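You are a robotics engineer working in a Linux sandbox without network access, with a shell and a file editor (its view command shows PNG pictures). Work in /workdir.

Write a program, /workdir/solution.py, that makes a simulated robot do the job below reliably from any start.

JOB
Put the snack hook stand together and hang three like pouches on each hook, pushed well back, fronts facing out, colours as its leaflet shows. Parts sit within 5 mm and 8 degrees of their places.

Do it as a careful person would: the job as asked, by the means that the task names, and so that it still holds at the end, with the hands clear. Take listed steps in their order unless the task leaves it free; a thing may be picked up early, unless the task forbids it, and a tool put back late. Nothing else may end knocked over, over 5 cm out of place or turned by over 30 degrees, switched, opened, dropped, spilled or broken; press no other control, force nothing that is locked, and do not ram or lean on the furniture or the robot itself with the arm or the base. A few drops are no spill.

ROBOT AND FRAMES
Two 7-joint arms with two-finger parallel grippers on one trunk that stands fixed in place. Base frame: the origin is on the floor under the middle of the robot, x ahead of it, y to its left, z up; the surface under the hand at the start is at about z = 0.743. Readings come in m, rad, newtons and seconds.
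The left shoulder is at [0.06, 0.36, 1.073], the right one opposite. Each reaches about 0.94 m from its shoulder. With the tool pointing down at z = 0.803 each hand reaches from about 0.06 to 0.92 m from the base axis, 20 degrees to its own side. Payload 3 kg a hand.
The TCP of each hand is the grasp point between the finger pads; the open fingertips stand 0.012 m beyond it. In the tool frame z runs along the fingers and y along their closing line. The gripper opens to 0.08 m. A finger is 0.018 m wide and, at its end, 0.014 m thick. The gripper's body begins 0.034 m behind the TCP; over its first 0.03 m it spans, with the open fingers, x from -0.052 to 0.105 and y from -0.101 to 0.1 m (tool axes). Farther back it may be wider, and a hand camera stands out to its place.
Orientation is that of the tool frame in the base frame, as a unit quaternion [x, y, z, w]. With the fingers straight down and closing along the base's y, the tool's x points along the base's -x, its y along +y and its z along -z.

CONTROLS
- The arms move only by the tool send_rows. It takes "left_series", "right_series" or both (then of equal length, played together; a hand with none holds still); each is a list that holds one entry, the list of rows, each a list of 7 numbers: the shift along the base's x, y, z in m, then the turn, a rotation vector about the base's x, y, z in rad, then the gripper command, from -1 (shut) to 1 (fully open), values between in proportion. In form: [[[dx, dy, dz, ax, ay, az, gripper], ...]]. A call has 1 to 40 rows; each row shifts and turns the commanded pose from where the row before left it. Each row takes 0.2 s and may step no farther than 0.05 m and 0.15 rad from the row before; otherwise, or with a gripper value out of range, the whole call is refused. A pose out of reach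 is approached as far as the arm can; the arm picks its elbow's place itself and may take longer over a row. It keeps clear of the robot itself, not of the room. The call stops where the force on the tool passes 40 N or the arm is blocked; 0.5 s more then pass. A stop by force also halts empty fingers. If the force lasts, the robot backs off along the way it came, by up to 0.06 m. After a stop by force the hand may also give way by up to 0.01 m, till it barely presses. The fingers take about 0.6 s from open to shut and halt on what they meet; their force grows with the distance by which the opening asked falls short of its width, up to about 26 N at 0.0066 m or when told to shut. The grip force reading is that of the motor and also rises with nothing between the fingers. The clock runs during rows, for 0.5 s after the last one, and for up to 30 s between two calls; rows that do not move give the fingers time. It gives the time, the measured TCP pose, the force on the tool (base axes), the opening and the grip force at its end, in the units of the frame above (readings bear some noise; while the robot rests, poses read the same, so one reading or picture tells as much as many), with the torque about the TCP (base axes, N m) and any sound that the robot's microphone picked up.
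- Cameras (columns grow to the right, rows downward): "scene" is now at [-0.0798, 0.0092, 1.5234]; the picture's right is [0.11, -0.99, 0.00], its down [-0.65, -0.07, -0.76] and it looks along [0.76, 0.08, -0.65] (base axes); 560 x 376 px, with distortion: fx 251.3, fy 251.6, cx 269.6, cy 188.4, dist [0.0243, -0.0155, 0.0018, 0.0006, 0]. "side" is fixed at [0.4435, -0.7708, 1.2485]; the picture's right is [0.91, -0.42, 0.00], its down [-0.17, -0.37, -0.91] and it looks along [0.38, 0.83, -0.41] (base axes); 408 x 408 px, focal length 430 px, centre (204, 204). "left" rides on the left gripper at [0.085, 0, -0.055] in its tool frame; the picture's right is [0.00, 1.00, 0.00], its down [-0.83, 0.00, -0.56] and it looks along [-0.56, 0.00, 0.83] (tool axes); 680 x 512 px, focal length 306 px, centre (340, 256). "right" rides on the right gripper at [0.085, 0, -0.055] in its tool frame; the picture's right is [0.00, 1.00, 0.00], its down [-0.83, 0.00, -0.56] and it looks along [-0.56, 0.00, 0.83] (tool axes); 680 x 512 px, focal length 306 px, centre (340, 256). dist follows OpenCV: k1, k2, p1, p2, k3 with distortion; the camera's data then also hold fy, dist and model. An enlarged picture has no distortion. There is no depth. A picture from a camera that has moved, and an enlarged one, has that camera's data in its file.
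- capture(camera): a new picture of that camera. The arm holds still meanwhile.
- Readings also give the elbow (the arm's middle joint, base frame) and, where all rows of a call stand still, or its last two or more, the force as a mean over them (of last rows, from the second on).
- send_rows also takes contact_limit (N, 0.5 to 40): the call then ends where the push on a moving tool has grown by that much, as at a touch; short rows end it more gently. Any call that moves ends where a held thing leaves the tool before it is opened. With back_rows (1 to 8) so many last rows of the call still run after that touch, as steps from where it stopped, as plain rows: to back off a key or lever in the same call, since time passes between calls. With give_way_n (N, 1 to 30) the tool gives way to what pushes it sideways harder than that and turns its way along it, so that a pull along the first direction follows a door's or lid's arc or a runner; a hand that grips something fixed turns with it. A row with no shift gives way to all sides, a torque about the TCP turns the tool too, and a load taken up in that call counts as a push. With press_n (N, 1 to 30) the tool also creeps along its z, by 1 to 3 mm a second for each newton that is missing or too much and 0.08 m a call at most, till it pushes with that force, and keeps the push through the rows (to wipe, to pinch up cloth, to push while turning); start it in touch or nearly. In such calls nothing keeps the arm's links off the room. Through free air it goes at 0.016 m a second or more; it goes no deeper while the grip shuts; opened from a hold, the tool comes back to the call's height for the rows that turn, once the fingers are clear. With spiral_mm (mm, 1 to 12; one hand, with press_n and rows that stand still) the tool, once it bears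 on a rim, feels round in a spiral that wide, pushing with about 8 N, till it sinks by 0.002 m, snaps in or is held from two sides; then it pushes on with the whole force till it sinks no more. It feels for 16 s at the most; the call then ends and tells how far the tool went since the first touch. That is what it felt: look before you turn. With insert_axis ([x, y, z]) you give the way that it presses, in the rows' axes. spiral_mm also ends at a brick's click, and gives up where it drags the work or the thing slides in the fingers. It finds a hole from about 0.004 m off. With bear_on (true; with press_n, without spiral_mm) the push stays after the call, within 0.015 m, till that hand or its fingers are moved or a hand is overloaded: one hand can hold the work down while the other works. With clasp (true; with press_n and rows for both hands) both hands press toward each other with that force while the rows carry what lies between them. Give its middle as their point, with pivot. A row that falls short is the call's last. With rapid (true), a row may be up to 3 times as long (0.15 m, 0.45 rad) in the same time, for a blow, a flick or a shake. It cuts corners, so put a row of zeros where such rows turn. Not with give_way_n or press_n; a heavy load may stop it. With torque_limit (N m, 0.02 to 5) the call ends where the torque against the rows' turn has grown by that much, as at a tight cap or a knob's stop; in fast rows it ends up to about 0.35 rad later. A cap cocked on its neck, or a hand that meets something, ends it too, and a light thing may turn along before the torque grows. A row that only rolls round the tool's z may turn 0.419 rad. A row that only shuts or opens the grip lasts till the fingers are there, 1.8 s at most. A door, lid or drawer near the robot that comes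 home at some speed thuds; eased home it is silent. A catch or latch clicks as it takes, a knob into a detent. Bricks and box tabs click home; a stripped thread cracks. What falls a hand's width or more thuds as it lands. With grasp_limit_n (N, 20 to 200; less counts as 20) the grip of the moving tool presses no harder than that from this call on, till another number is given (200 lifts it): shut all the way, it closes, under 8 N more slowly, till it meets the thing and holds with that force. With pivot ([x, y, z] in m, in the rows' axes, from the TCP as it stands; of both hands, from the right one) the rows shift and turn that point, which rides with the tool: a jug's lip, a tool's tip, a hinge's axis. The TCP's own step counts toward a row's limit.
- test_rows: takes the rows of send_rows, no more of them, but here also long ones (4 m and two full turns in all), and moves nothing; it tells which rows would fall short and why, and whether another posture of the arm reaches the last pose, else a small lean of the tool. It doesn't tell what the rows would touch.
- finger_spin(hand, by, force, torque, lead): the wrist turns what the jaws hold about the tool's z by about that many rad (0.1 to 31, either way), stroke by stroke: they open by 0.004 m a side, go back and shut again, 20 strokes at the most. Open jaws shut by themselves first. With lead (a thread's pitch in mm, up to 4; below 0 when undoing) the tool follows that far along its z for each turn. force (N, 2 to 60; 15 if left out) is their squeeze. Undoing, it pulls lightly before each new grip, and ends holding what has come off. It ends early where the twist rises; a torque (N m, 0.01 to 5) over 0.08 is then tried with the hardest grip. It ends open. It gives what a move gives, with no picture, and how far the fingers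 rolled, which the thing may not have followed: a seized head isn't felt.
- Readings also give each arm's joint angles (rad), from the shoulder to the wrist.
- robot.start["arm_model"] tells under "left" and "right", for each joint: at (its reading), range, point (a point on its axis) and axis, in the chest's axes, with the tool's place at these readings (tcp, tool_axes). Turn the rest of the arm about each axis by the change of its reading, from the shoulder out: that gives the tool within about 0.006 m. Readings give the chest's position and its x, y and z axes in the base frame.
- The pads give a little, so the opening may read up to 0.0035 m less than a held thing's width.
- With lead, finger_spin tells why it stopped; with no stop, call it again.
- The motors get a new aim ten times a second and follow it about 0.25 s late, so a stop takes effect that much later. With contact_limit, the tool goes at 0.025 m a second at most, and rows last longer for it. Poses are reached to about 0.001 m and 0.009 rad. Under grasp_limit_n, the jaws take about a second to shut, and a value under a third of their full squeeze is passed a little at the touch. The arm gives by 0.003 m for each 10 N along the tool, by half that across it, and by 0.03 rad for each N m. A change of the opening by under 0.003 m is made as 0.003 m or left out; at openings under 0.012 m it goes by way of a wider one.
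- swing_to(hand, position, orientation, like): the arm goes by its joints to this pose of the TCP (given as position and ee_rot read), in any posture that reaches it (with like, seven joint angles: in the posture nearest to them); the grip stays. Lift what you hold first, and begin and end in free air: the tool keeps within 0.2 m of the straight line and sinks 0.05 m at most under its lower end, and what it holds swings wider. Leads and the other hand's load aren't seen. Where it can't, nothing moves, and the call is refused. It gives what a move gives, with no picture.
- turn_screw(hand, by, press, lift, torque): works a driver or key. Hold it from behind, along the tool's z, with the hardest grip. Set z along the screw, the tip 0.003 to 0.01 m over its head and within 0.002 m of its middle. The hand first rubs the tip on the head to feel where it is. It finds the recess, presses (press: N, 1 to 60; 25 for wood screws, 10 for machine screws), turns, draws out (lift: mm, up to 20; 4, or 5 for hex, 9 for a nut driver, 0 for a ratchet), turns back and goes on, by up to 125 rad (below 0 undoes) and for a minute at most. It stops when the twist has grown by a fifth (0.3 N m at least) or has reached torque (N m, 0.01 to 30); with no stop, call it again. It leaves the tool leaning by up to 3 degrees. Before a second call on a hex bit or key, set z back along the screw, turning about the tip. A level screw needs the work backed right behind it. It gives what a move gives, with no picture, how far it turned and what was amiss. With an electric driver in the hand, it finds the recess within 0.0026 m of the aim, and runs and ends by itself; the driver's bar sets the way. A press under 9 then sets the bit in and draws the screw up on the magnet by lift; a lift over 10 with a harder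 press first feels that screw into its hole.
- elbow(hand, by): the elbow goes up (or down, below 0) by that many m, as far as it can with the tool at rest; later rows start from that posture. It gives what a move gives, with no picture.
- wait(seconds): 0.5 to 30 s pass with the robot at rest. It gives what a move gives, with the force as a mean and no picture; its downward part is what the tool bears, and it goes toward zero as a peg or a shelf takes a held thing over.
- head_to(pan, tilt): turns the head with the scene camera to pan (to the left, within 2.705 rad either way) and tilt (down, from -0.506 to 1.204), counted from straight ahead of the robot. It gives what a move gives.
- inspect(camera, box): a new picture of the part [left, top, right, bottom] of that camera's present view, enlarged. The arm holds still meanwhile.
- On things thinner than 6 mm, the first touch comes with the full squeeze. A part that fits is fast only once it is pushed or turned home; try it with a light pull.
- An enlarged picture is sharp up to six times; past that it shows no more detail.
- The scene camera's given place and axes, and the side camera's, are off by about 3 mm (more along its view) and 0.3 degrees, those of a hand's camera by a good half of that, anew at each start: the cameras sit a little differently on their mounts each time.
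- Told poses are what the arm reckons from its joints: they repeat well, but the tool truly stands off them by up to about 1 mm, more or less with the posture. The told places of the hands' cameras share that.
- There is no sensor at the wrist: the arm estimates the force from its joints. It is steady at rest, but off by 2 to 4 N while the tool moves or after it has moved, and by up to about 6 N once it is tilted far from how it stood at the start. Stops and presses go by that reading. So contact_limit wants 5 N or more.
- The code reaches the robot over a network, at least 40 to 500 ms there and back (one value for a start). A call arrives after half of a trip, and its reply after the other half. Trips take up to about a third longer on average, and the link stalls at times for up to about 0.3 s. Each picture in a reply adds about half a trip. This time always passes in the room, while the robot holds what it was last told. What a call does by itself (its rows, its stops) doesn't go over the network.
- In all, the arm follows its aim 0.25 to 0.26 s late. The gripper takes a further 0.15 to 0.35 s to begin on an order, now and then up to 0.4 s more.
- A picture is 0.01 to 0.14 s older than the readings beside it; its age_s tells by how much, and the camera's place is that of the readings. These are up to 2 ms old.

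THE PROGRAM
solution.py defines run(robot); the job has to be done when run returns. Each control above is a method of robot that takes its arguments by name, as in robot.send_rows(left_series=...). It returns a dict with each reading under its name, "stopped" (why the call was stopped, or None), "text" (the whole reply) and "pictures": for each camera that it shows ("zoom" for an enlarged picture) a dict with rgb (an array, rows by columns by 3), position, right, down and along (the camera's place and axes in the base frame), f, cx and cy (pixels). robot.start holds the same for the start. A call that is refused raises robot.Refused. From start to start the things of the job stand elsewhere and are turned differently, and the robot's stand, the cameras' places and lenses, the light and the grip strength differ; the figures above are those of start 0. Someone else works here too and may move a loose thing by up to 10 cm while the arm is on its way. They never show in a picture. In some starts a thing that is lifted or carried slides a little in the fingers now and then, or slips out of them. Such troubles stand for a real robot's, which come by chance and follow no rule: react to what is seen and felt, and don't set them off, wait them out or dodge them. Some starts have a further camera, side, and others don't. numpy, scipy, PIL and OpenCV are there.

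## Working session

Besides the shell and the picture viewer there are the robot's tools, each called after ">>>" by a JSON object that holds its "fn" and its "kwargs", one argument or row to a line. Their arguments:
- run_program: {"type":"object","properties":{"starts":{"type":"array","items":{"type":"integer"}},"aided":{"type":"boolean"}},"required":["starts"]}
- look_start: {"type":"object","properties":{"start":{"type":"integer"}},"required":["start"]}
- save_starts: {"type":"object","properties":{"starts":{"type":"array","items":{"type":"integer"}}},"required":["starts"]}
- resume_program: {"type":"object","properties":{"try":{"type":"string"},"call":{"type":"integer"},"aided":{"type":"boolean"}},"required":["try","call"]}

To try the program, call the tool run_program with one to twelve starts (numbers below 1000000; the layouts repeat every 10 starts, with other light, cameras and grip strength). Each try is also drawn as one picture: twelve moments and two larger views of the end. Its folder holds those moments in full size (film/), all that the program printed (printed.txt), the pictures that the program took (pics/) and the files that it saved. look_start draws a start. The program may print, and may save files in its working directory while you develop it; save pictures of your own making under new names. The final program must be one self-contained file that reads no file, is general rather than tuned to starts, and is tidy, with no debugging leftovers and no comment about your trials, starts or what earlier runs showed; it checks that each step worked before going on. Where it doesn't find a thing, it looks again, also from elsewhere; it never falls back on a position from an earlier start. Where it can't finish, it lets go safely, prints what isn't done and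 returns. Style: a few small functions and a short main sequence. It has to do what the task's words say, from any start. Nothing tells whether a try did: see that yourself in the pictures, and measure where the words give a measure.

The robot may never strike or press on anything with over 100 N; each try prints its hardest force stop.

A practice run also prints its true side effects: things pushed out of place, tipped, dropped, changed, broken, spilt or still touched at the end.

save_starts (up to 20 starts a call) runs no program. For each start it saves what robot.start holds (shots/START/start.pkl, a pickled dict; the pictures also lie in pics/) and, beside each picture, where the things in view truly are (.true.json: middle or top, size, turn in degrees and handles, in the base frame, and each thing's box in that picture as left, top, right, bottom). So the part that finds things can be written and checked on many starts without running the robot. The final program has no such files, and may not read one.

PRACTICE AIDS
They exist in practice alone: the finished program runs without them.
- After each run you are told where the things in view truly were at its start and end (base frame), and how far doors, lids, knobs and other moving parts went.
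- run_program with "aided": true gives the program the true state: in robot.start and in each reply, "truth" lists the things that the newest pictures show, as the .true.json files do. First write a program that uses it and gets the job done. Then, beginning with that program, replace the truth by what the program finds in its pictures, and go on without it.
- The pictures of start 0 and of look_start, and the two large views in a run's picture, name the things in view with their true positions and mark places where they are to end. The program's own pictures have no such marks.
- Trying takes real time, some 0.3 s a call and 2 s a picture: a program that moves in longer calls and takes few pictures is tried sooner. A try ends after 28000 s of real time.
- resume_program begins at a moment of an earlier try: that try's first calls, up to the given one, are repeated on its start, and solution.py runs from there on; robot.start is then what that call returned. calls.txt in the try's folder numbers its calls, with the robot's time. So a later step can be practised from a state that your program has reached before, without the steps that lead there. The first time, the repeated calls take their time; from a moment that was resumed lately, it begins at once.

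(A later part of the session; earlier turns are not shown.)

View /workdir/v/a.png

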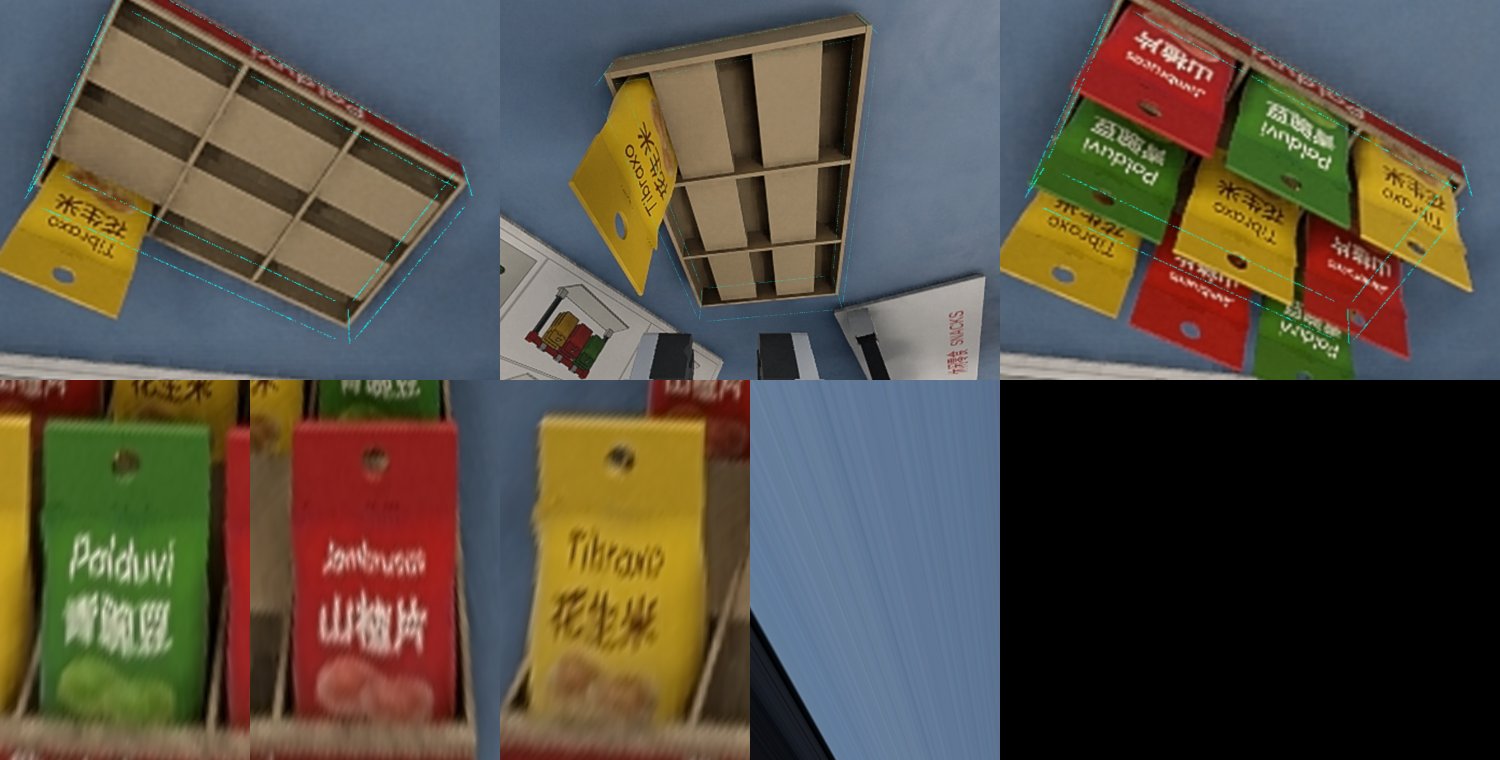

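```bash
cd /workdir; wc -l src/*.py; cat src/a_head.py src/b_see.py
```

```text
   51 src/a_head.py
  206 src/b_see.py
  146 src/c_hand.py
  309 src/d_job.py
  712 total
"""Builds the snack hook stand and hangs three like pouches on each of its hooks.

Lengths are in mm and angles in degrees. A pose is a 4 x 4 matrix in the base frame.
A thing's own x axis points away from the robot, its y to the left and its z up.
"""
from collections import Counter
from functools import partial

import cv2
import numpy as np
from numpy.linalg import inv, norm
from scipy.spatial.transform import Rotation


class Trouble(Exception):
    """A step did not work."""


# ---------------------------------------------------------------- poses

def at(x=0.0, y=0.0, z=0.0, yaw=0.0, pitch=0.0, roll=0.0):
    pose = np.eye(4)
    pose[:3, :3] = Rotation.from_euler("ZYX", [yaw, pitch, roll], degrees=True).as_matrix()
    pose[:3, 3] = x, y, z
    return pose


def spot(pose):
    return pose[:3, 3]


def yaw_of(pose):
    return np.degrees(np.arctan2(-pose[0, 1], pose[1, 1]))


def level(pose):
    return at(*spot(pose), yaw_of(pose))


def carry(pose, points):
    return np.asarray(points) @ pose[:3, :3].T + spot(pose)


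def turn_between(start, end):
    return Rotation.from_matrix(end[:3, :3] @ start[:3, :3].T).as_rotvec()


def near(one, other, distance, angle):
    return (norm(spot(one) - spot(other)) <= distance
            and np.degrees(norm(turn_between(one, other))) <= angle)


# ---------------------------------------------------------------- shapes

class Shape:
    """A thing's tint and its body as boxes: middle x, y, z, then half sizes."""

    def __init__(self, name, tint, boxes, hole=0):
        self.name, self.tint, self.boxes, self.hole = name, tint, np.array(boxes, float), hole

    def outline(self, width, count, eye=None):
        """Pairs of points just inside and outside the edges; given an eye, of the silhouette."""
        rng = np.random.default_rng(0)
        share = self.boxes[:, 3:].ravel() ** 0.8
        box, axis = np.divmod(rng.choice(share.size, count, p=share / share.sum()), 3)
        middle, half, along = self.boxes[box, :3], self.boxes[box, 3:], np.eye(3)[axis]
        out = rng.choice([-1, 1], (count, 3)) * (1 - along)
        edge = middle + half * (out + along * rng.uniform(-0.9, 0.9, (count, 1)))
        step = width * rng.uniform(0.2, 1, (count, 1))
        pairs = np.array([edge - np.minimum(step, half) * out, edge + step * out])
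        if eye is not None:
            pairs = pairs[:, ~self.hides(eye, edge + 0.2 * out, np.inf)]
        if self.hole:
            angle = np.linspace(0, 2 * np.pi, count // 8, endpoint=False)
            ring = np.column_stack([0 * angle, np.cos(angle), np.sin(angle)])
            step = np.minimum(step[:len(ring)], self.hole)
            pairs = np.hstack([pairs, [ring * (self.hole + step), ring * (self.hole - step)]])
        return pairs

    def hides(self, eye, points, depth=1.0):
        """Which rays from the eye through the points meet the body within that depth."""
        rays = (points - eye)[:, None] + 1e-9
        middle, half = (self.boxes[:, :3] - eye) / rays, self.boxes[:, 3:] / abs(rays)
        enter, leave = (middle - half).max(2), (middle + half).min(2)
        return ((enter < leave) & (enter < depth) & (leave > 0)).any(1)


def pads(opening):
    return Shape("pads", "black", [(0.2, s * (opening / 2 + 5), 2.55, 8.85, 4.67, 7.45) for s in (-1, 1)])


def gripper(opening):
    fingers = [(0, s * (opening / 2 + y), z, 11, half_y, half_z) for s in (-1, 1)
               for y, z, half_y, half_z in ((7.5, 3, 8.5, 10.5), (18, -21, 10, 14))]
    return Shape("gripper", None, fingers + [(0, 0, -70, 26, 102, 36)])


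SOCKETS = (-135, 135)
SEATS = (80, 0, -80)
BASE = Shape("base", "grey", [(0, 0, 4, 75, 150, 4)] + [(50, y, 23, 11.5, 11.5, 15) for y in SOCKETS])
UPRIGHT = Shape("upright", "black", [(0, 0, 100, 8, 8, 100)])
POSTS = Shape("pair of uprights", "black", [(50, y, 123, 8, 8, 85) for y in SOCKETS])
BAR = Shape("bar", "red", [(0, 0, 14.1, 2.5, 124, 11.9)]
            + [(0, y, 13.75, 11.5, 11.5, 13.75) for y in SOCKETS]
            + [(0, y + lug, 29, 2.5, 1.5, 3) for y in SEATS for lug in (-15, 15)])
HOOK = Shape("hook", "steel", [(0, 0, 8, 5.75, 11, 14), (-49.5, 0, 0, 44, 1.4, 1.4)]
             + [(-93 - x, 0, 0.4 * x, 1.25, 1.3, 1.3) for x in np.arange(1.25, 12, 2.5)])
TIP = Shape("hook's tip", "steel", [(-75.5, 0, 0, 17.5, 1.4, 1.4), *HOOK.boxes[2:]])
REST = Shape("hook rest", "wood", [(-20, 0, 4, 40, 75, 4), (0, 0, 26, 2.5, 75, 19)])
HOLDER = Shape("holder", "wood", [(0, 0, 6, 35, 60, 6)] + [(0, y, 24, 14, 14, 12) for y in (-30, 30)])
POUCHES = {tint: Shape(tint + " pouch", tint, [(0, 0, -43, 1, 33, 57)], hole=6)
           for tint in ("green", "red", "yellow")}
HEADERS = {tint: Shape(tint + " pouch", tint, [(0, 0, -4, 1, 33, 18)], hole=6) for tint in POUCHES}


# ---------------------------------------------------------------- seeing

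HUES = {"red": (358, 18, 0.15), "yellow": (45, 18, 0.45), "green": (105, 40, 0.2), "wood": (32, 16, 0.25)}


def ramp(value, low, high):
    return np.clip((value - low) / (high - low), 0, 1)


class View:
    """A picture with its camera's pose, and the (shape, pose) screens that hide parts of it."""

    def __init__(self, picture, shift=0.0, white=1.0, screens=()):
        self.rgb = (picture["rgb"] / white).astype(np.float32)
        self.eye = 1000 * np.array(picture["position"]) + shift
        self.axes = np.column_stack([picture[key] for key in ("right", "down", "along")])
        self.focal, self.centre = picture["f"], np.array([picture["cx"], picture["cy"]])
        self.size = np.array(self.rgb.shape[1::-1])
        self.screens, self.tints = screens, {}

    def pixels(self, points):
        seen = (points - self.eye) @ self.axes
        return seen[..., :2] * self.focal / np.maximum(seen[..., 2:], 1) + self.centre

    def shows(self, points):
        shown = (abs(self.pixels(points) - self.size / 2) < self.size / 2 - 2).all(1)
        for shape, pose in self.screens:
            shown &= ~shape.hides(carry(inv(pose), self.eye), carry(inv(pose), points))
        return shown

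    def read(self, image, points):
        where = (self.pixels(points) - 0.5).astype(np.float32)
        return cv2.remap(image, where, None, cv2.INTER_LINEAR, borderMode=cv2.BORDER_REPLICATE)

    def tint(self, name):
        """How well each pixel has that tint, from 0 to 1."""
        if name not in self.tints:
            hue, strength, light = cv2.split(cv2.cvtColor(self.rgb + 0.02, cv2.COLOR_RGB2HSV))
            dark = ramp(light, 0.62, 0.35)
            if name == "black":
                match = dark * ramp(strength, 0.6, 0.4)
            elif name == "grey":
                match = (1 - dark) * ramp(strength, 0.27, 0.1)
            else:
                middle, span, least = HUES[name]
                off = abs((hue - middle + 180) % 360 - 180)
                match = ramp(off, span, 0.6 * span) * ramp(strength, least, least + 0.25)
            self.tints[name] = match.astype(np.float32)
        return self.tints[name]


def match(shape, poses, view, pairs):
    """For each pose, the sum over the pairs of how the tint falls off from inside to outside.
    Bare steel has no tint of its own, so any change of colour counts there."""
    points = pairs.reshape(-1, 3) @ poses[:, :3, :3].transpose(0, 2, 1) + poses[:, None, :3, 3]
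    if shape.tint == "steel":
        inner, outer = np.split(np.sqrt(view.read(view.rgb, points)), 2, axis=1)
        return ramp(abs(inner - outer).sum(2), 0, 0.3).sum(1)
    inner, outer = np.split(view.read(view.tint(shape.tint), points), 2, axis=1)
    return (inner - outer).sum(1)


def around(guess, steps):
    """Poses at these steps (x, y, z, then turns about x, y, z) from the guess, in its own axes."""
    moves = np.tile(np.eye(4), (len(steps), 1, 1))
    moves[:, :3, :3] = Rotation.from_rotvec(steps[:, 3:], degrees=True).as_matrix()
    moves[:, :3, 3] = steps[:, :3]
    return guess @ moves


def fit(shape, guess, views, doubt):
    """The pose near the guess whose silhouette suits the views best, and how well (0 to 1)."""
    rng = np.random.default_rng(0)
    doubt = np.array(doubt, float)
    grain = min(norm(view.eye - spot(guess)) / view.focal for view in views)
    best, scatter = np.zeros(6), np.eye(6)
    for width in np.geomspace(max(1.5 * doubt[:3].max(), 3 * grain), max(0.8, 2 * grain), 3):
        pose, sights = around(guess, best[None] * doubt)[0], []
        for view in views:
            pairs = shape.outline(width, 1200, carry(inv(pose), view.eye))
            pairs = pairs[:, view.shows(carry(pose, pairs[0])) & view.shows(carry(pose, pairs[1]))]
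            sights += [(view, pairs)] * (pairs.size > 0)
        count = sum(pairs.shape[1] for _, pairs in sights)
        if count < 20:
            return guess, 0.0
        for _ in range(6):
            tries = rng.multivariate_normal(best, scatter, 300)
            poses = around(guess, tries * doubt)
            scores = sum(match(shape, poses, *sight) for sight in sights) / count
            elite = np.argsort(0.004 * (tries ** 2).sum(1) - scores)[:40]
            spread, best = tries[elite] - best, tries[elite[:15]].mean(0)
            scatter = 1.5 * spread.T @ spread / len(elite) + 1e-4 * np.eye(6)
        scatter = 4 * scatter + 0.03 * np.eye(6)
    return around(guess, best[None] * doubt)[0], float(scores[elite[0]])


def search(shape, views, frame, grid, count=1):
    """The best distinct fits of a standing thing, from a grid of x, y, z and yaw in a frame."""
    steps = np.array(np.meshgrid(*grid[:3], 0, 0, grid[3])).reshape(6, -1).T.astype(float)
    poses, pairs = around(frame, steps), shape.outline(1.2 * np.diff(grid[0])[0], 160)
    scores = np.concatenate([sum(match(shape, poses[i:i + 4000], view, pairs) for view in views)
                             for i in range(0, len(poses), 4000)])
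    fits = []
    for _ in range(count + 4):
        guess = poses[scores.argmax()]
        scores[norm(poses[:, :3, 3] - spot(guess), axis=1) < 30] = -np.inf
        pose, score = fit(shape, guess, views, (6, 6, 0, 0, 0, 5))
        shown = np.any([view.shows(carry(pose, pairs[0])) for view in views], axis=0)
        fits.append((pose, score * shown.mean()))
    found = []
    for pose, score in sorted(fits, key=lambda item: -item[1]):
        if not any(near(pose, other, 70, 180) for other, _ in found):
            found.append((pose, score))
    return found


def refit(shape, guess, views, doubt, least=0.25):
    pose, score = fit(shape, guess, views, doubt)
    if score < least:
        raise Trouble(f"the {shape.name} is not where it should be")
    return pose


def register(view, shape, pose, point):
    """Shifts the view to show a fixed thing just at that pose, which cancels its errors at the point."""
    seen, score = fit(shape, pose, [view], (2, 2, 1, 0, 0, 0.3))
    if score > 0.35:
        view.eye = view.eye + point - carry(seen @ inv(pose), point)
    return score > 0.35


def leaflet_votes(view):
    """The order of the colours, from the robot's left, in each drawing of the filled stand."""
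    masks = {tint: view.tint(tint) > 0.5 for tint in POUCHES}
    inked = cv2.dilate(np.any(list(masks.values()), axis=0).astype(np.uint8), np.ones((3, 3)))
    count, labels, boxes, _ = cv2.connectedComponentsWithStats(inked)
    votes = Counter()
    for label in range(1, count):
        columns = {tint: np.nonzero(mask & (labels == label))[1] for tint, mask in masks.items()}
        if boxes[label, 2:4].max() < 0.2 * view.focal and min(map(len, columns.values())) > 25:
            votes[tuple(sorted(columns, key=lambda tint: -np.median(columns[tint])))] += 1
    return votes
```

```bash
cd /workdir; cat src/c_hand.py src/d_job.py
```

```text
# ---------------------------------------------------------------- the hands

DOWN = at(pitch=180)


def hold(x=0.0, y=0.0, z=0.0, lean=0.0, tip=0.0, spin=0.0):
    """A tool pointing down. Lean brings its wrist toward the robot, tip to the right;
    spin swings its camera from the robot's side round to the right."""
    return at(x, y, z, pitch=-lean, roll=tip) @ at(yaw=spin) @ DOWN


class Hand:
    def __init__(self, robot, side):
        self.robot, self.side, self.sign = robot, side, 1 if side == "left" else -1
        self.shoulder = np.array([60, 360 * self.sign, 1073])
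        self.opening, self.offset, self.white = 80, np.zeros(3), np.ones(3)
        self.source = self.grasp = None
        self.note(robot.start)

    def note(self, reply):
        self.pose = at(*1000 * np.array(reply[self.side + "_position"]))
        self.pose[:3, :3] = Rotation.from_quat(reply[self.side + "_ee_rot"]).as_matrix()
        self.width = 1000 * reply[self.side + "_grip_width"]
        return reply

    def slack(self, pose):
        """How much farther than to this pose the arm could stretch."""
        to_shoulder = self.shoulder - carry(pose, [0, 0, -207])
        along = to_shoulder @ pose[:3, 2]
        return 719 - np.hypot(along, np.sqrt(to_shoulder @ to_shoulder - along ** 2) - 88)

    def first_in_reach(self, poses, spare=6):
        return next((pose for pose in poses if self.slack(pose) > spare), None)

    def split(self, pose):
        """Position, tilt and spin, the spin counted within the wrist's range."""
        turn = Rotation.from_matrix((pose @ DOWN)[:3, :3])
        low = -np.pi * (1 + self.sign / 4)
        spin = (2 * np.arctan2(*turn.as_quat()[2:]) - low) % (2 * np.pi) + low
        return np.r_[spot(pose), (turn * Rotation.from_rotvec([0, 0, -spin])).as_rotvec(), spin]

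    @staticmethod
    def join(parts):
        pose = at(*parts[:3])
        pose[:3, :3] = Rotation.from_rotvec(parts[3:6]).as_matrix()
        return pose @ at(yaw=np.degrees(parts[6])) @ DOWN

    def send(self, steps, **limits):
        """Plays the steps and tells whether a touch ended them."""
        rows = [[*map(float, step), self.opening / 40 - 1] for step in steps]
        for first in range(0, len(rows), 40):
            series = {self.side + "_series": [rows[first:first + 40]]}
            stopped = self.note(self.robot.send_rows(**series, **limits))["stopped"]
            if self.source is not None and self.width < 0.8:
                self.source = None
                raise Trouble("it slipped out of the fingers")
            if stopped and not limits:
                raise Trouble(stopped)
            if stopped:
                return True
        return False

    def move(self, goal, step=40, **limits):
        start = self.split(self.pose)
        change = self.split(goal) - start
        count = int(max(norm(change[:3]) / step, (norm(change[3:6]) + abs(change[6])) / 0.145)) + 1
        poses = [self.join(start + change * k / count) for k in range(count + 1)]
        return self.send([[*(spot(b) - spot(a)) / 1000, *turn_between(a, b)]
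                          for a, b in zip(poses, poses[1:])], **limits)

    def trim(self, goal, step=15):
        for _ in range(3):
            if not near(self.pose, goal, 0.6, 0.25):
                self.move(goal, step)
        if not near(self.pose, goal, 3, 2):
            raise Trouble(f"the {self.side} hand fell short")

    def rise(self, height, step=40):
        self.move(at(z=height) @ self.pose, step)

    def travel(self, goal, height):
        """Goes up to at least that height, across, and down to the goal."""
        if near(goal, self.pose, 5, 3):
            return
        for end in (self.pose, goal):
            via = at(z=max(0, height - spot(end)[2])) @ end
            while self.slack(via) < 4:
                via[:2, 3] += 0.01 * (self.shoulder - spot(via))[:2]
            if not near(via, self.pose, 5, 3):
                self.move(via)
        if not near(goal, self.pose, 5, 3):
            self.move(goal)

    def grip(self, opening):
        if opening != self.opening:
            self.opening = opening
            self.send([[0] * 6] * 3)

    def descend(self, goal):
        self.trim(at(z=25) @ goal)
        self.trim(goal, 8)

    def take(self, thing, width):
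        """Shuts on the thing at that pose, which has to be that wide."""
        self.grip(0)
        if abs(self.width - width) > 1:
            raise Trouble("the grasp missed")
        self.source, self.grasp = self.pose, inv(thing) @ self.pose

    def release(self, clearance, height):
        self.source = None
        self.grip(min(self.width + clearance, 80))
        self.rise(height, height / 4)

    def calibrate(self):
        """Learns the camera's colour cast, and where it truly sits, from the open fingers."""
        self.grip(80)
        picture = self.robot.capture(camera=self.side)["pictures"][self.side]
        self.lens, self.lens_pose = View(picture), self.pose
        flanks = [(9, s * y, z) for s in (-1, 1) for y, z in ((52, 0), (52, 4), (57, -18), (59, -22))]
        self.white = np.median(self.lens.read(self.lens.rgb, carry(self.pose, [flanks]))[0], axis=0)
        seen = refit(pads(self.width), self.pose, [View(picture, 0, self.white)], (2.5, 2, 2.5, 0, 0, 0), 0.4)
        self.offset = spot(inv(seen) @ self.pose)

    def look(self, point=None, radius=0, screens=()):
        """A view, enlarged about the point if one is given."""
        if point is None:
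            picture = self.robot.capture(camera=self.side)["pictures"][self.side]
        else:
            lens, point = self.lens, carry(self.lens_pose @ inv(self.pose), point)
            part = radius * lens.focal / ((point - lens.eye) @ lens.axes[:, 2]) / lens.size[1]
            half = lens.size * np.clip(part, 0.1, 0.5)
            middle = np.clip(lens.pixels(point), half, lens.size - half)
            box = [int(edge) for edge in (*(middle - half), *(middle + half))]
            picture = self.robot.inspect(camera=self.side, box=box)["pictures"]["zoom"]
        return View(picture, self.pose[:3, :3] @ self.offset, self.white, [self.screen(), *screens])

    def screen(self):
        return gripper(self.width), self.pose


def lookout(point, heading, distance, lean):
    """The tool pose whose camera faces the point from that distance."""
    return at(*point, yaw=heading) @ hold(lean=lean) @ at(0.562 * distance - 85, 0, 55 - 0.827 * distance)



# ---------------------------------------------------------------- the job

UPRIGHT_HOLD = hold(z=188, lean=15)
BAR_HOLD = hold(z=22, spin=-90)
HOOK_HOLD = hold(z=23, tip=-17, spin=-90)
POUCH_HOLD = hold(z=5.5, tip=12, spin=90) @ at(z=-12)
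BAR_PLACE, BAR_PARKED = at(50, 0, 184), at(-45, 0, 8)
POUCH_DEPTHS = (27.5, 51.5, 75)
HOOK_TIP = (-105.5, 0, 5)
NUDGES = ((0, 0), (0, 0), (1.5, 0), (0, -2), (-1.5, 0), (0, 2))
VIEWPOINTS = ((0, 0), (-60, -120), (40, 100))


class Job:
    def __init__(self, robot):
        self.left, self.right = Hand(robot, "left"), Hand(robot, "right")
        self.table = 743
        self.base = self.colours = None

    def travel(self, hand, goal):
        hand.travel(goal, self.table + 285)

    def overlook(self, hand, ahead=0, outward=0):
        self.travel(hand, lookout((770 + ahead, 50 + hand.sign * (280 + outward), self.table), 0, 500, 0))

    def both(self, point=None, radius=0):
        return [hand.look(point, radius, [other.screen()])
                for hand, other in ((self.left, self.right), (self.right, self.left))]

    def find(self, shape, views, y, z=0, count=1, step=8, least=0.3):
        grid = (np.arange(470, 1050, step), np.arange(*y, step), z, np.arange(-48, 49, 8))
        return [pose for pose, score in search(shape, views, at(z=self.table), grid, count) if score > least]

    def candidates(self, shape):
        """Where such a thing seems to stand among the parts, from one viewpoint after another."""
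        for viewpoint in VIEWPOINTS:
            self.overlook(self.left, *viewpoint)
            yield from self.find(shape, [self.left.look()], (0, 750))
        raise Trouble(f"the {shape.name} was not found")

    def find_in_rack(self, shape, rack, slots, least):
        for frame in self.candidates(rack):
            view = self.left.look(carry(frame, (0, 0, 40)), 110, [(rack, frame)])
            for slot in slots:
                pose, score = fit(shape, frame @ slot, [view], (1.5, 2, 0, 0, 0, 1))
                if score > least:
                    return pose, (rack, frame)

    def survey(self, height_doubt=0):
        for viewpoint in VIEWPOINTS:
            for hand in (self.left, self.right):
                self.overlook(hand, *viewpoint)
            views = self.both()
            for base in self.find(BASE, views, (-200, 350), step=12):
                self.base = refit(BASE, base, views, (6, 4, height_doubt, 0, 0, 1))
                return
        raise Trouble("the base was not found")

    def get_bearings(self):
        """Calibrates the cameras, finds the base and feels its height."""
        for hand in (self.right, self.left):
            self.overlook(hand)
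            hand.calibrate()
        self.survey(8)
        touch = self.base @ hold(-35, 30, 8 + 12)
        hand.grip(10)
        self.travel(hand, at(z=25) @ touch)
        if not hand.move(at(z=-6) @ touch, 2, contact_limit=5) or abs(spot(hand.pose - touch)[2]) > 6:
            raise Trouble("the base was not felt")
        self.table = spot(hand.pose)[2] - 8 - 12
        hand.rise(40)
        hand.grip(80)
        self.survey()

    def read_leaflet(self):
        votes = Counter()
        for y in (-150, -350, 50):
            self.travel(self.right, lookout((1000, y, self.table + 90), 0, 480, 20))
            votes += leaflet_votes(self.right.look())
            for colours, count in votes.most_common(1):
                if count >= max(2, 0.7 * sum(votes.values())):
                    self.colours = colours
                    return
        raise Trouble("the leaflet could not be read")

    def workable(self, base):
        return min(self.left.slack(base @ at(50, SOCKETS[0], 50) @ UPRIGHT_HOLD),
                   self.left.slack(base @ at(50, SEATS[2], 230) @ HOOK_HOLD),
                   self.right.slack(base @ at(25, SEATS[0], 230) @ POUCH_HOLD)) > 15

    def stroke(self):
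        for lean in range(-5, 46):
            for hand in (self.left, self.right):
                z = 12 * np.cos(np.radians(lean)) + 9 * abs(np.sin(np.radians(lean)))
                push = hold(89, 0, z, lean=lean, spin=180)
                if hand.slack(self.base @ push) > 5:
                    return hand, push, 36 if lean > 0 else 80, True
        hand = self.left if yaw_of(self.base) < 14 else self.right
        push = hand.first_in_reach(self.base @ hold(27, 135 * hand.sign, 34, lean=lean, spin=-90) for lean in range(11))
        if push is None:
            raise Trouble("the base is out of reach")
        return hand, inv(self.base) @ push, 45, False

    def draw_base_near(self):
        last = None
        for _ in range(12):
            needed = next(d for d in range(0, 400, 5) if self.workable(at(x=-d) @ self.base))
            if not needed:
                break
            hand, push, length, on_table = self.stroke()
            if last != (hand, on_table):
                if last and last[0] is not hand:
                    self.overlook(last[0])
                self.travel(hand, at(z=70) @ self.base @ push)
                self.base = refit(BASE, self.base, [hand.look()], (4, 4, 0, 0, 0, 2))
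            last = hand, on_table
            hand.trim(at(z=12) @ self.base @ push)
            hand.move(at(z=-4 * on_table) @ self.base @ push, 2.5, contact_limit=5)
            length = min(length, needed + 15)
            turn = np.clip(6 - yaw_of(self.base), -length / 12, length / 12) * on_table
            goal = self.base @ at(-length, yaw=turn)
            hand.move(at(z=1) @ goal @ inv(self.base) @ hand.pose, 6)
            hand.move(goal @ at(6, 0, 40) @ push, 12)
            hand.rise(50)
            guess = goal @ at(5) if on_table else self.base @ at(-12, yaw=8)
            self.base = refit(BASE, guess, [hand.look()], (8, 5, 0, 0, 0, 4))
        if last:
            self.survey()

    def seat(self, shape, support, frame, offset, gap, focus, radius, doubt):
        """Lowers the held part from that gap into its place, given in its support's frame."""
        hand, place = self.left, frame @ offset
        focus = carry(place, focus)
        self.travel(hand, at(z=gap) @ place @ hand.grasp)
        for nudge in NUDGES:
            held, views = hand.pose @ inv(hand.grasp), self.both(focus, radius)
            if not any([register(view, support, frame, spot(held)) for view in views]):
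                raise Trouble(f"the {support.name} is not where it was")
            hand.grasp = inv(refit(shape, held, views, doubt)) @ hand.pose
            hand.trim(place @ at(*nudge, gap - 5) @ hand.grasp)
            hand.move(place @ at(*nudge, -5) @ hand.grasp, 3, contact_limit=7)
            if spot(hand.pose @ inv(hand.grasp) - place)[2] < 4:
                hand.release(14, 50)
                refit(shape, place, self.both(focus, radius), (2, 2, 2, 1, 1, 1), 0.4)
                return
            hand.move(at(z=gap) @ place @ hand.grasp, 10)
        raise Trouble(f"the {shape.name} would not go home")

    def mount_upright(self, y):
        hand = self.left
        upright, holder = self.find_in_rack(UPRIGHT, HOLDER, [at(0, -30, 12), at(0, 30, 12)], 0.25)
        hand.grip(50)
        self.travel(self.right, lookout(carry(self.base, (50, y, 48)), 55, 350, 16))
        self.travel(hand, at(z=50) @ upright @ UPRIGHT_HOLD)
        upright = refit(UPRIGHT, upright, [hand.look(screens=[holder])], (2, 2, 0, 0, 0, 1), 0.3)
        hand.descend(upright @ UPRIGHT_HOLD)
        hand.take(upright, 16)
        hand.rise(45, 10)
        self.seat(UPRIGHT, BASE, self.base, at(50, y, 8), 42, (0, 0, 45), 75, (3, 2, 3, 0.3, 1.5, 0))

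    def fetch_bar(self):
        hand = self.left
        bar = next(self.candidates(BAR))
        goal = hand.first_in_reach((bar @ hold(z=41, lean=lean, spin=180) for lean in range(10, 46)), 3)
        if goal is None:
            raise Trouble("the bar is out of reach")
        grasp = inv(bar) @ goal
        hand.grip(52)
        self.travel(hand, at(z=45) @ goal)
        bar = refit(BAR, bar, [hand.look()], (3, 3, 0, 0, 0, 1.5))
        hand.trim(at(z=10) @ bar @ grasp)
        hand.move(at(z=-6) @ bar @ grasp, 2, contact_limit=5)
        hand.rise(1.5)
        hand.take(bar, 34.6)
        hand.rise(65, 10)
        place = self.base @ BAR_PARKED
        hand.move(self.base @ at(110, 50, 65) @ hand.grasp, 25)
        hand.move(place @ at(0, 50, 57) @ hand.grasp, 25)
        hand.move(place @ at(z=8) @ hand.grasp, 20)
        hand.move(place @ at(z=-5) @ hand.grasp, 2.5, contact_limit=5)
        hand.release(18, 30)

    def mount_bar(self):
        hand, bar = self.left, self.base @ BAR_PARKED
        self.overlook(hand)
        self.travel(self.right, lookout(spot(self.base @ BAR_PLACE), 50, 420, 35))
        hand.grip(30)
        self.travel(hand, at(z=60) @ bar @ BAR_HOLD)
        bar = refit(BAR, bar, self.both(), (2, 2, 0, 0, 0, 1))
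        hand.descend(bar @ BAR_HOLD)
        hand.take(bar, 4.8)
        hand.rise(30, 10)
        self.seat(BAR, POSTS, self.base, BAR_PLACE, 36, (0, -40, 30), 150, (2, 3, 3, 1.5, 0, 0.5))

    def mount_hook(self, y):
        hand, bar = self.left, self.base @ BAR_PLACE
        hook, rest = self.find_in_rack(HOOK, REST, [at(0, slot, 27, pitch=-2) for slot in (50, 0, -50)], 0.6)
        self.travel(self.right, lookout(carry(bar, (0, y, 20)), yaw_of(bar) + 30, 340, 33))
        hand.grip(30)
        self.travel(hand, hook @ at(-30, 0, 100) @ HOOK_HOLD)
        hook = level(refit(HOOK, hook, [hand.look(screens=[rest])], (2, 2, 0, 0, 0, 1.5), 0.65))
        hand.descend(hook @ HOOK_HOLD)
        hand.take(hook, 11.3)
        hand.rise(40, 8)
        self.seat(HOOK, BAR, bar, at(0, y, 8), 38, (-30, 0, 25), 75, (1.5, 3, 3, 2, 1, 0))

    def pick_pouch(self, shape):
        hand = self.right
        hand.grip(20)
        for ahead, aside in VIEWPOINTS:
            self.travel(hand, lookout((770 + ahead, -260 + aside, self.table + 100), 20, 380, 0))
            found = self.find(shape, [hand.look()], (-600, spot(self.base)[1] - 150), 104, 3, least=0.41)
            if found:
                break
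        else:
            raise Trouble(f"no {shape.name} was found")
        pouch = min(found, key=lambda pose: spot(pose) @ pose[:3, 0])
        goal = hand.first_in_reach(pouch @ at(z=5.5, pitch=-lean) @ at(z=-5.5) @ POUCH_HOLD for lean in range(25))
        if goal is None:
            raise Trouble(f"the {shape.name} is out of reach")
        grasp = inv(pouch) @ goal
        self.travel(hand, pouch @ at(-45, 0, 50) @ grasp)
        pouch = refit(HEADERS[shape.tint], pouch, [hand.look()], (3, 3, 0.7, 0, 0, 3), 0.33)
        hand.descend(pouch @ grasp)
        if grasp[0, 2] > 0.03:
            hand.move(pouch @ at(-110 * grasp[0, 2]) @ grasp, 5)
        hand.take(hand.pose @ inv(POUCH_HOLD), 1.8)
        hand.rise(40, 10)
        hand.move(pouch @ at(-20, 0, 122) @ POUCH_HOLD, 20)

    def hang_pouch(self, index, depth):
        hand, colour, y, yaw = self.right, self.colours[index], SEATS[index], yaw_of(self.base)
        hook = self.base @ BAR_PLACE @ at(-2, y, 7, pitch=-5)
        self.travel(self.left, lookout(carry(hook, HOOK_TIP), yaw - 30, 330, 36))
        self.pick_pouch(POUCHES[colour])

        def onto(point):
            return at(*carry(hook, point), yaw) @ hand.grasp
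        hand.move(onto((-150, -y - 215, 48)), 25)
        hand.move(onto((-150, -18, 10)), 25)
        views = self.both(carry(hook, (-118, -10, 0)), 55)
        held = refit(HEADERS[colour], hand.pose @ inv(hand.grasp), views[:1], (0, 3, 3, 4, 0, 0), 0.2)
        hand.grasp = inv(held) @ hand.pose
        for view in views:
            view.screens.append((POUCHES[colour], held))
        hook = refit(TIP, hook, views, (3, 0, 0, 0, 2, 1.5), 0.5)
        hand.trim(onto((-120, 0, 7.5)))
        for point, step in (((-105, 0, 5.5), 4), ((-93, 0, 2.5), 3), ((-76, 0, 1.5), 5), ((-depth, 0, 0), 5)):
            if hand.move(onto(point), step, contact_limit=8):
                raise Trouble("snagged")
            if point[0] == -76:
                views = self.both(carry(hook, (-83, 0, 0)), 55)
                for view in views:
                    view.screens.append((POUCHES[colour], hand.pose @ inv(hand.grasp)))
                fit(TIP, hook, views, (2, 0, 0, 0, 1, 1))
        hand.trim(onto((-depth, 0, -2)), 3)
        hand.release(5, 25)
        fit(POUCHES[colour], at(*carry(hook, (-depth, 0, -4)), yaw), [self.left.look(carry(hook, (-depth, 0, -30)), 90, [hand.screen()])], (2, 1, 1, 2, 2, 3))

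    def finish(self):
        self.overlook(self.right)
        self.travel(self.left, lookout(carry(self.base, (0, 0, 190)), yaw_of(self.base), 300, -20))
        self.left.look(carry(self.base, (0, 0, 190)), 130)

    def let_go(self):
        """Puts what a hand still holds back where it was taken, and draws both hands clear."""
        for hand in (self.left, self.right):
            if hand.source is not None:
                self.travel(hand, at(z=50) @ hand.source)
                hand.move(at(z=-3) @ hand.source, 3, contact_limit=6)
            if hand.opening == 0:
                hand.release(10, 40)
        for hand in (self.left, self.right):
            self.overlook(hand)

    def steps(self):
        yield "finding the base", self.get_bearings
        yield "reading the leaflet", self.read_leaflet
        yield "drawing the base within reach", self.draw_base_near
        yield "the right upright", partial(self.mount_upright, SOCKETS[0])
        yield "fetching the cross bar", self.fetch_bar
        yield "the left upright", partial(self.mount_upright, SOCKETS[1])
        yield "the cross bar", self.mount_bar
        for index, y in enumerate(SEATS):
            yield f"hook {index + 1}", partial(self.mount_hook, y)
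        for row, depth in enumerate(POUCH_DEPTHS):
            for index in range(3):
                yield f"pouch {row + 1} on hook {index + 1}", partial(self.hang_pouch, index, depth)
        yield "the last look", self.finish


def run(robot):
    job = Job(robot)
    steps = list(job.steps())
    for done, (name, step) in enumerate(steps):
        for _ in range(2):
            try:
                step()
                break
            except (Trouble, robot.Refused) as trouble:
                print(f"Trouble with {name}: {trouble}")
                job.let_go()
                job.survey()
        else:
            print("Not done:", ", ".join(name for name, _ in steps[done:]))
            return
    print("Done.")
```

```bash
cd /workdir; cat build.sh; cat dev/hook.py; cat rep.sh fl.sh pr.sh; cat show.py; ls; ls runs | tail -30
```

```text
#!/bin/bash
# build.sh final | dev | cheat
cd /workdir
if [ "$1" = final ]; then cat src/*.py > solution.py; else
c=False; [ "$1" = cheat ] && c=True
(cat src/*.py; sed "s/__CHEAT__/$c/" dev/hook.py; [ -n "$2" ] && cat $2) > solution.py; fi
python -c "import ast;ast.parse(open('/workdir/solution.py').read())"; wc -l solution.py


# ================= development wrapper (not part of the final program)
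import pickle, traceback, sys, time
np.set_printoptions(precision=1, suppress=True, linewidth=200)
CHEAT = __CHEAT__
_S = dict(truth=[], n=0, t=0, pic=0, hands=[])
def _six(T): return np.r_[spot(T), Rotation.from_matrix(T[:3, :3]).as_euler('ZYX', degrees=True)]
class _Robot:
    def __init__(s, r): s.r = r; s.start = r.start; s.Refused = r.Refused
    def __getattr__(s, name):
        def call(**kw):
            r = getattr(s.r, name)(**kw); _S['n'] += 1; _S['t'] = r.get('t', _S['t'])
            for p in (r.get('pictures') or {}).values():
                p['truth'] = r.get('truth') or []; p['n'] = _S['n']
            if name == 'send_rows':
                h = 'left' if 'left_series' in kw else 'right'; rows = kw[h + '_series'][0]
                ex = {k: v for k, v in r.items() if k not in ('text', 'truth', 'pictures', 't', 'stopped') and not k.startswith(('left_', 'right_', 'chest', 'head', 'left joints', 'right joints', 'stopped in'))}
                if ex == _S.get('ex'): ex = {}
                else: _S['ex'] = ex
                who = [f.name for f in traceback.extract_stack()[:-2] if f.name not in ('main', 'run', '<module>', '_run')][-3:]
                print('  #%d %.0fs %s %s n%d p%s F%s w%.1f' % (_S['n'], _S['t'], h[0].upper(), '/'.join(who), len(rows), 1000 * np.array(r[h + '_position']), np.array(r[h + '_force']), 1000 * r[h + '_grip_width']),
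                      ('STOP ' + ('touch' if 'changed by as much' in r['stopped'] else '!!' + r['stopped'])) if r['stopped'] else '', ('!!TEXT ' + r['text'][:400].replace('\n', ' ')) if r[h + '_grip_width'] < 0.0008 else '', '!!REACH' if 'out of reach' in r['text'] else '', ('!!' + str(ex)) if ex else '')
            return r
        return call
_vi = View.__init__
def _vinit(self, picture, shift=0.0, white=1.0, screens=()):
    _vi(self, picture, shift, white, screens)
    self.truth, self.n, self.white = picture.get('truth', []), picture.get('n', 0), white
    self.meta = {k: v for k, v in picture.items() if k not in ('rgb', 'truth')}; self.shift = shift
View.__init__ = _vinit
_NAMES = {'base': 'base', 'upright': 'upright', 'bar': 'cross', 'hook': 'display', 'green': 'pea snack', 'red': 'haw', 'yellow': 'peanut', "hook's": 'display'}
def _truths(shape, views):
    out = {}
    key = _NAMES.get(shape.name.split()[0]) if shape.name != 'hook rest' else None
    for v in views:
        for t in v.truth:
            if key and key in t['name']:
                c = 1000 * np.array(t['centre']); y = t['yaw'] + 90
                if key == 'upright': y = (y + 45) % 90 - 45
                T = at(*c, y)
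                if key == 'display': T = T @ at(pitch=-t['tilt']) @ at(50, 0, -8)
                else: T = T @ at(z={'base': -19, 'upright': -100, 'cross': -16}.get(key, 43))
                out[tuple(np.round(c / 8))] = (T, t['tilt'])
    return list(out.values())
def _dump(kind, shape, views, **kw):
    _S['pic'] += 1
    pk = lambda s: (s.name, s.tint, s.boxes, s.hole)
    pickle.dump(dict(kind=kind, shape=pk(shape), who=[f.name for f in traceback.extract_stack()[:-2] if f.name != 'refit'][-3:], line=[f.line for f in traceback.extract_stack()[:-2] if f.name != 'refit'][-1], truths=_truths(shape, views),
                     views=[dict(meta=v.meta, shift=v.eye - 1000 * np.array(v.meta['position']), white=v.white, n=v.n, truth=v.truth, screens=[(pk(s), p) for s, p in v.screens]) for v in views], **kw), _S['log'])
    _S['log'].flush()
_fit, _search = fit, search
def fit(shape, guess, views, doubt):
    pose, score = _fit(shape, guess, views, doubt)
    if _S.get('in'): return pose, score
    _dump('fit', shape, views, guess=guess, doubt=doubt, pose=pose, score=score)
    T = _truths(shape, views); msg = ''
    if T:
        t, tilt = min(T, key=lambda t: norm(spot(t[0]) - spot(guess)))
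        mid = at(z=100) if shape.name == 'upright' else at(-100) if 'tip' in shape.name else np.eye(4)
        e = _six(inv(t @ mid) @ pose @ mid); msg = 'err%s tilt %d' % (e, tilt)
        if score > 0.05 and (norm(e[:3]) > 4 or abs(e[3:]).max() > 4): msg += ' !!OFF'
        if CHEAT and (norm(e[:3]) > 6 or score < 0.2) and norm(spot(t) - spot(guess)) < 20: pose, score2, msg = t, 1.0, msg + ' CHEAT'
        else: score2 = score
    else: score2 = max(score, 0.5) if CHEAT else score
    print('FIT %d %s %.2f' % (_S['pic'], shape.name, score), 'at', _six(pose), 'd', _six(inv(guess) @ pose), msg)
    return pose, score2
def search(shape, views, frame, grid, count=1):
    _S['in'] = 1; t0 = time.time()
    try: found = _search(shape, views, frame, grid, count)
    finally: _S['in'] = 0
    _dump('search', shape, views, frame=frame, grid=grid, count=count, found=found)
    T = [t for t, _ in _truths(shape, views) if abs(spot(inv(frame) @ t)[2] - np.mean(grid[2])) < (15 if shape.name == 'base' else 3.5)]
    print('SEARCH %d' % _S['pic'], shape.name, '%.1fs' % (time.time() - t0), len(T), [(round(float(s), 2), int(min([norm(spot(p) - spot(t)) for t in T] or [-1]))) for p, s in found])
    good = [p for p, s in found if s > (0.41 if count > 1 else 0.3)]
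    if CHEAT and T and (not good or any(min(norm(spot(p) - spot(t)) for t in T) > 15 for p in good[:count]) or len(good) < len(T)):
        print('!!SEARCH CHEAT'); return [(t, 1.0) for t in T]
    return found
_run = run
def run(robot):
    _S['log'] = open('fits.pkl', 'wb')
    try: _run(_Robot(robot))
    except Exception: print('!!CRASH', traceback.format_exc())
    for i in range(42): print(' ' * 80)
#!/bin/bash
for r in runs/$1; do echo "== $r $(grep -c REACH $r/printed.txt) reach"; grep -E '!!|CHEAT|^Trouble|^Not|^Done|^[A-EG-RT-Za-z]' $r/printed.txt | grep -vE "REACH|^FIT [0-9]+ (hook|upright) 0\.[012]|^FIT [0-9]+ base 0\.[789]|\] w[0-9.]+ +!!\{'stops so" | sed 's/ at \[[^]]*\] d \[[^]]*\]//; s/  */ /g; s/(the readings are.*//; s/the commanded pose.*//; s/the force on the tool passed its limit//; s/^\(Not done: [^,]*\).*/\1/' | cut -c1-${2:-160}; done
#!/bin/bash
grep -E "^FIT|^SEARCH|!!|^[A-Za-z]" runs/$1/printed.txt | sed 's/ at \[[^]]*\] d \[[^]]*\]//; s/  */ /g' | cut -c1-${2:-170}
#!/bin/bash
r=${1:-$(ls -d runs/* | tail -1)}; cat $r/printed.txt | sed 's/ J \[[^]]*\]//; s/ q \[[^]]*\]//' | grep -v "^ *$" | sed "s/{.stopped.*//; s/the force on the tool changed by as much.*/touch/" | cut -c1-${2:-300}
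exec(open('/workdir/dev/tools.py').read())
# show.py cols run:id,id run:id ...
ims=[]
for a in sys.argv[2:]:
    run,ids=a.split(':'); R=records(run)
    for i in ids.split(','):
        full=i.endswith('f'); r=R[int(i.rstrip('f'))-1]; sh=Shape(*r['shape'])
        items=[(sh,r['pose'],(0,255,0))] if r['kind']=='fit' else [(sh,p,(0,255,0) if s>0.3 else (255,0,255)) for p,s in r['found']]
        for v in views_of(r): ims.append(cv2.resize(draw(v,items,1),(480,360),interpolation=cv2.INTER_AREA) if full else draw(v,items,1,(480,360)))
sheet(ims,int(sys.argv[1]))
build.sh
dev
ev.py
fl.sh
mont.py
old
pics
pr.sh
rep.sh
runs
shots
show.py
solution.py
src
start0
t1.py
t10.py
t11.py
t12.py
t13.py
t14.py
t15.py
t16.py
t17.py
t18.py
t19.py
t2.py
t20.py
t21.py
t22.py
t22b.py
t23.py
t24.py
t25.py
t3.py
t4.py
t5.py
t6.py
t7.py
t8.py
t9.py
v
016_start25
016_start26
017_start21
018_start27
018_start29
018_start31
018_start33
018_start34
018_start35
019_start27
019_start29
019_start31
019_start33
019_start34
019_start35
020_start37
021_start40
021_start41
021_start42
021_start43
021_start44
021_start45
021_start46
021_start47
021_start48
021_start49
022_start41
023_start47
024_start29
025_start47
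```

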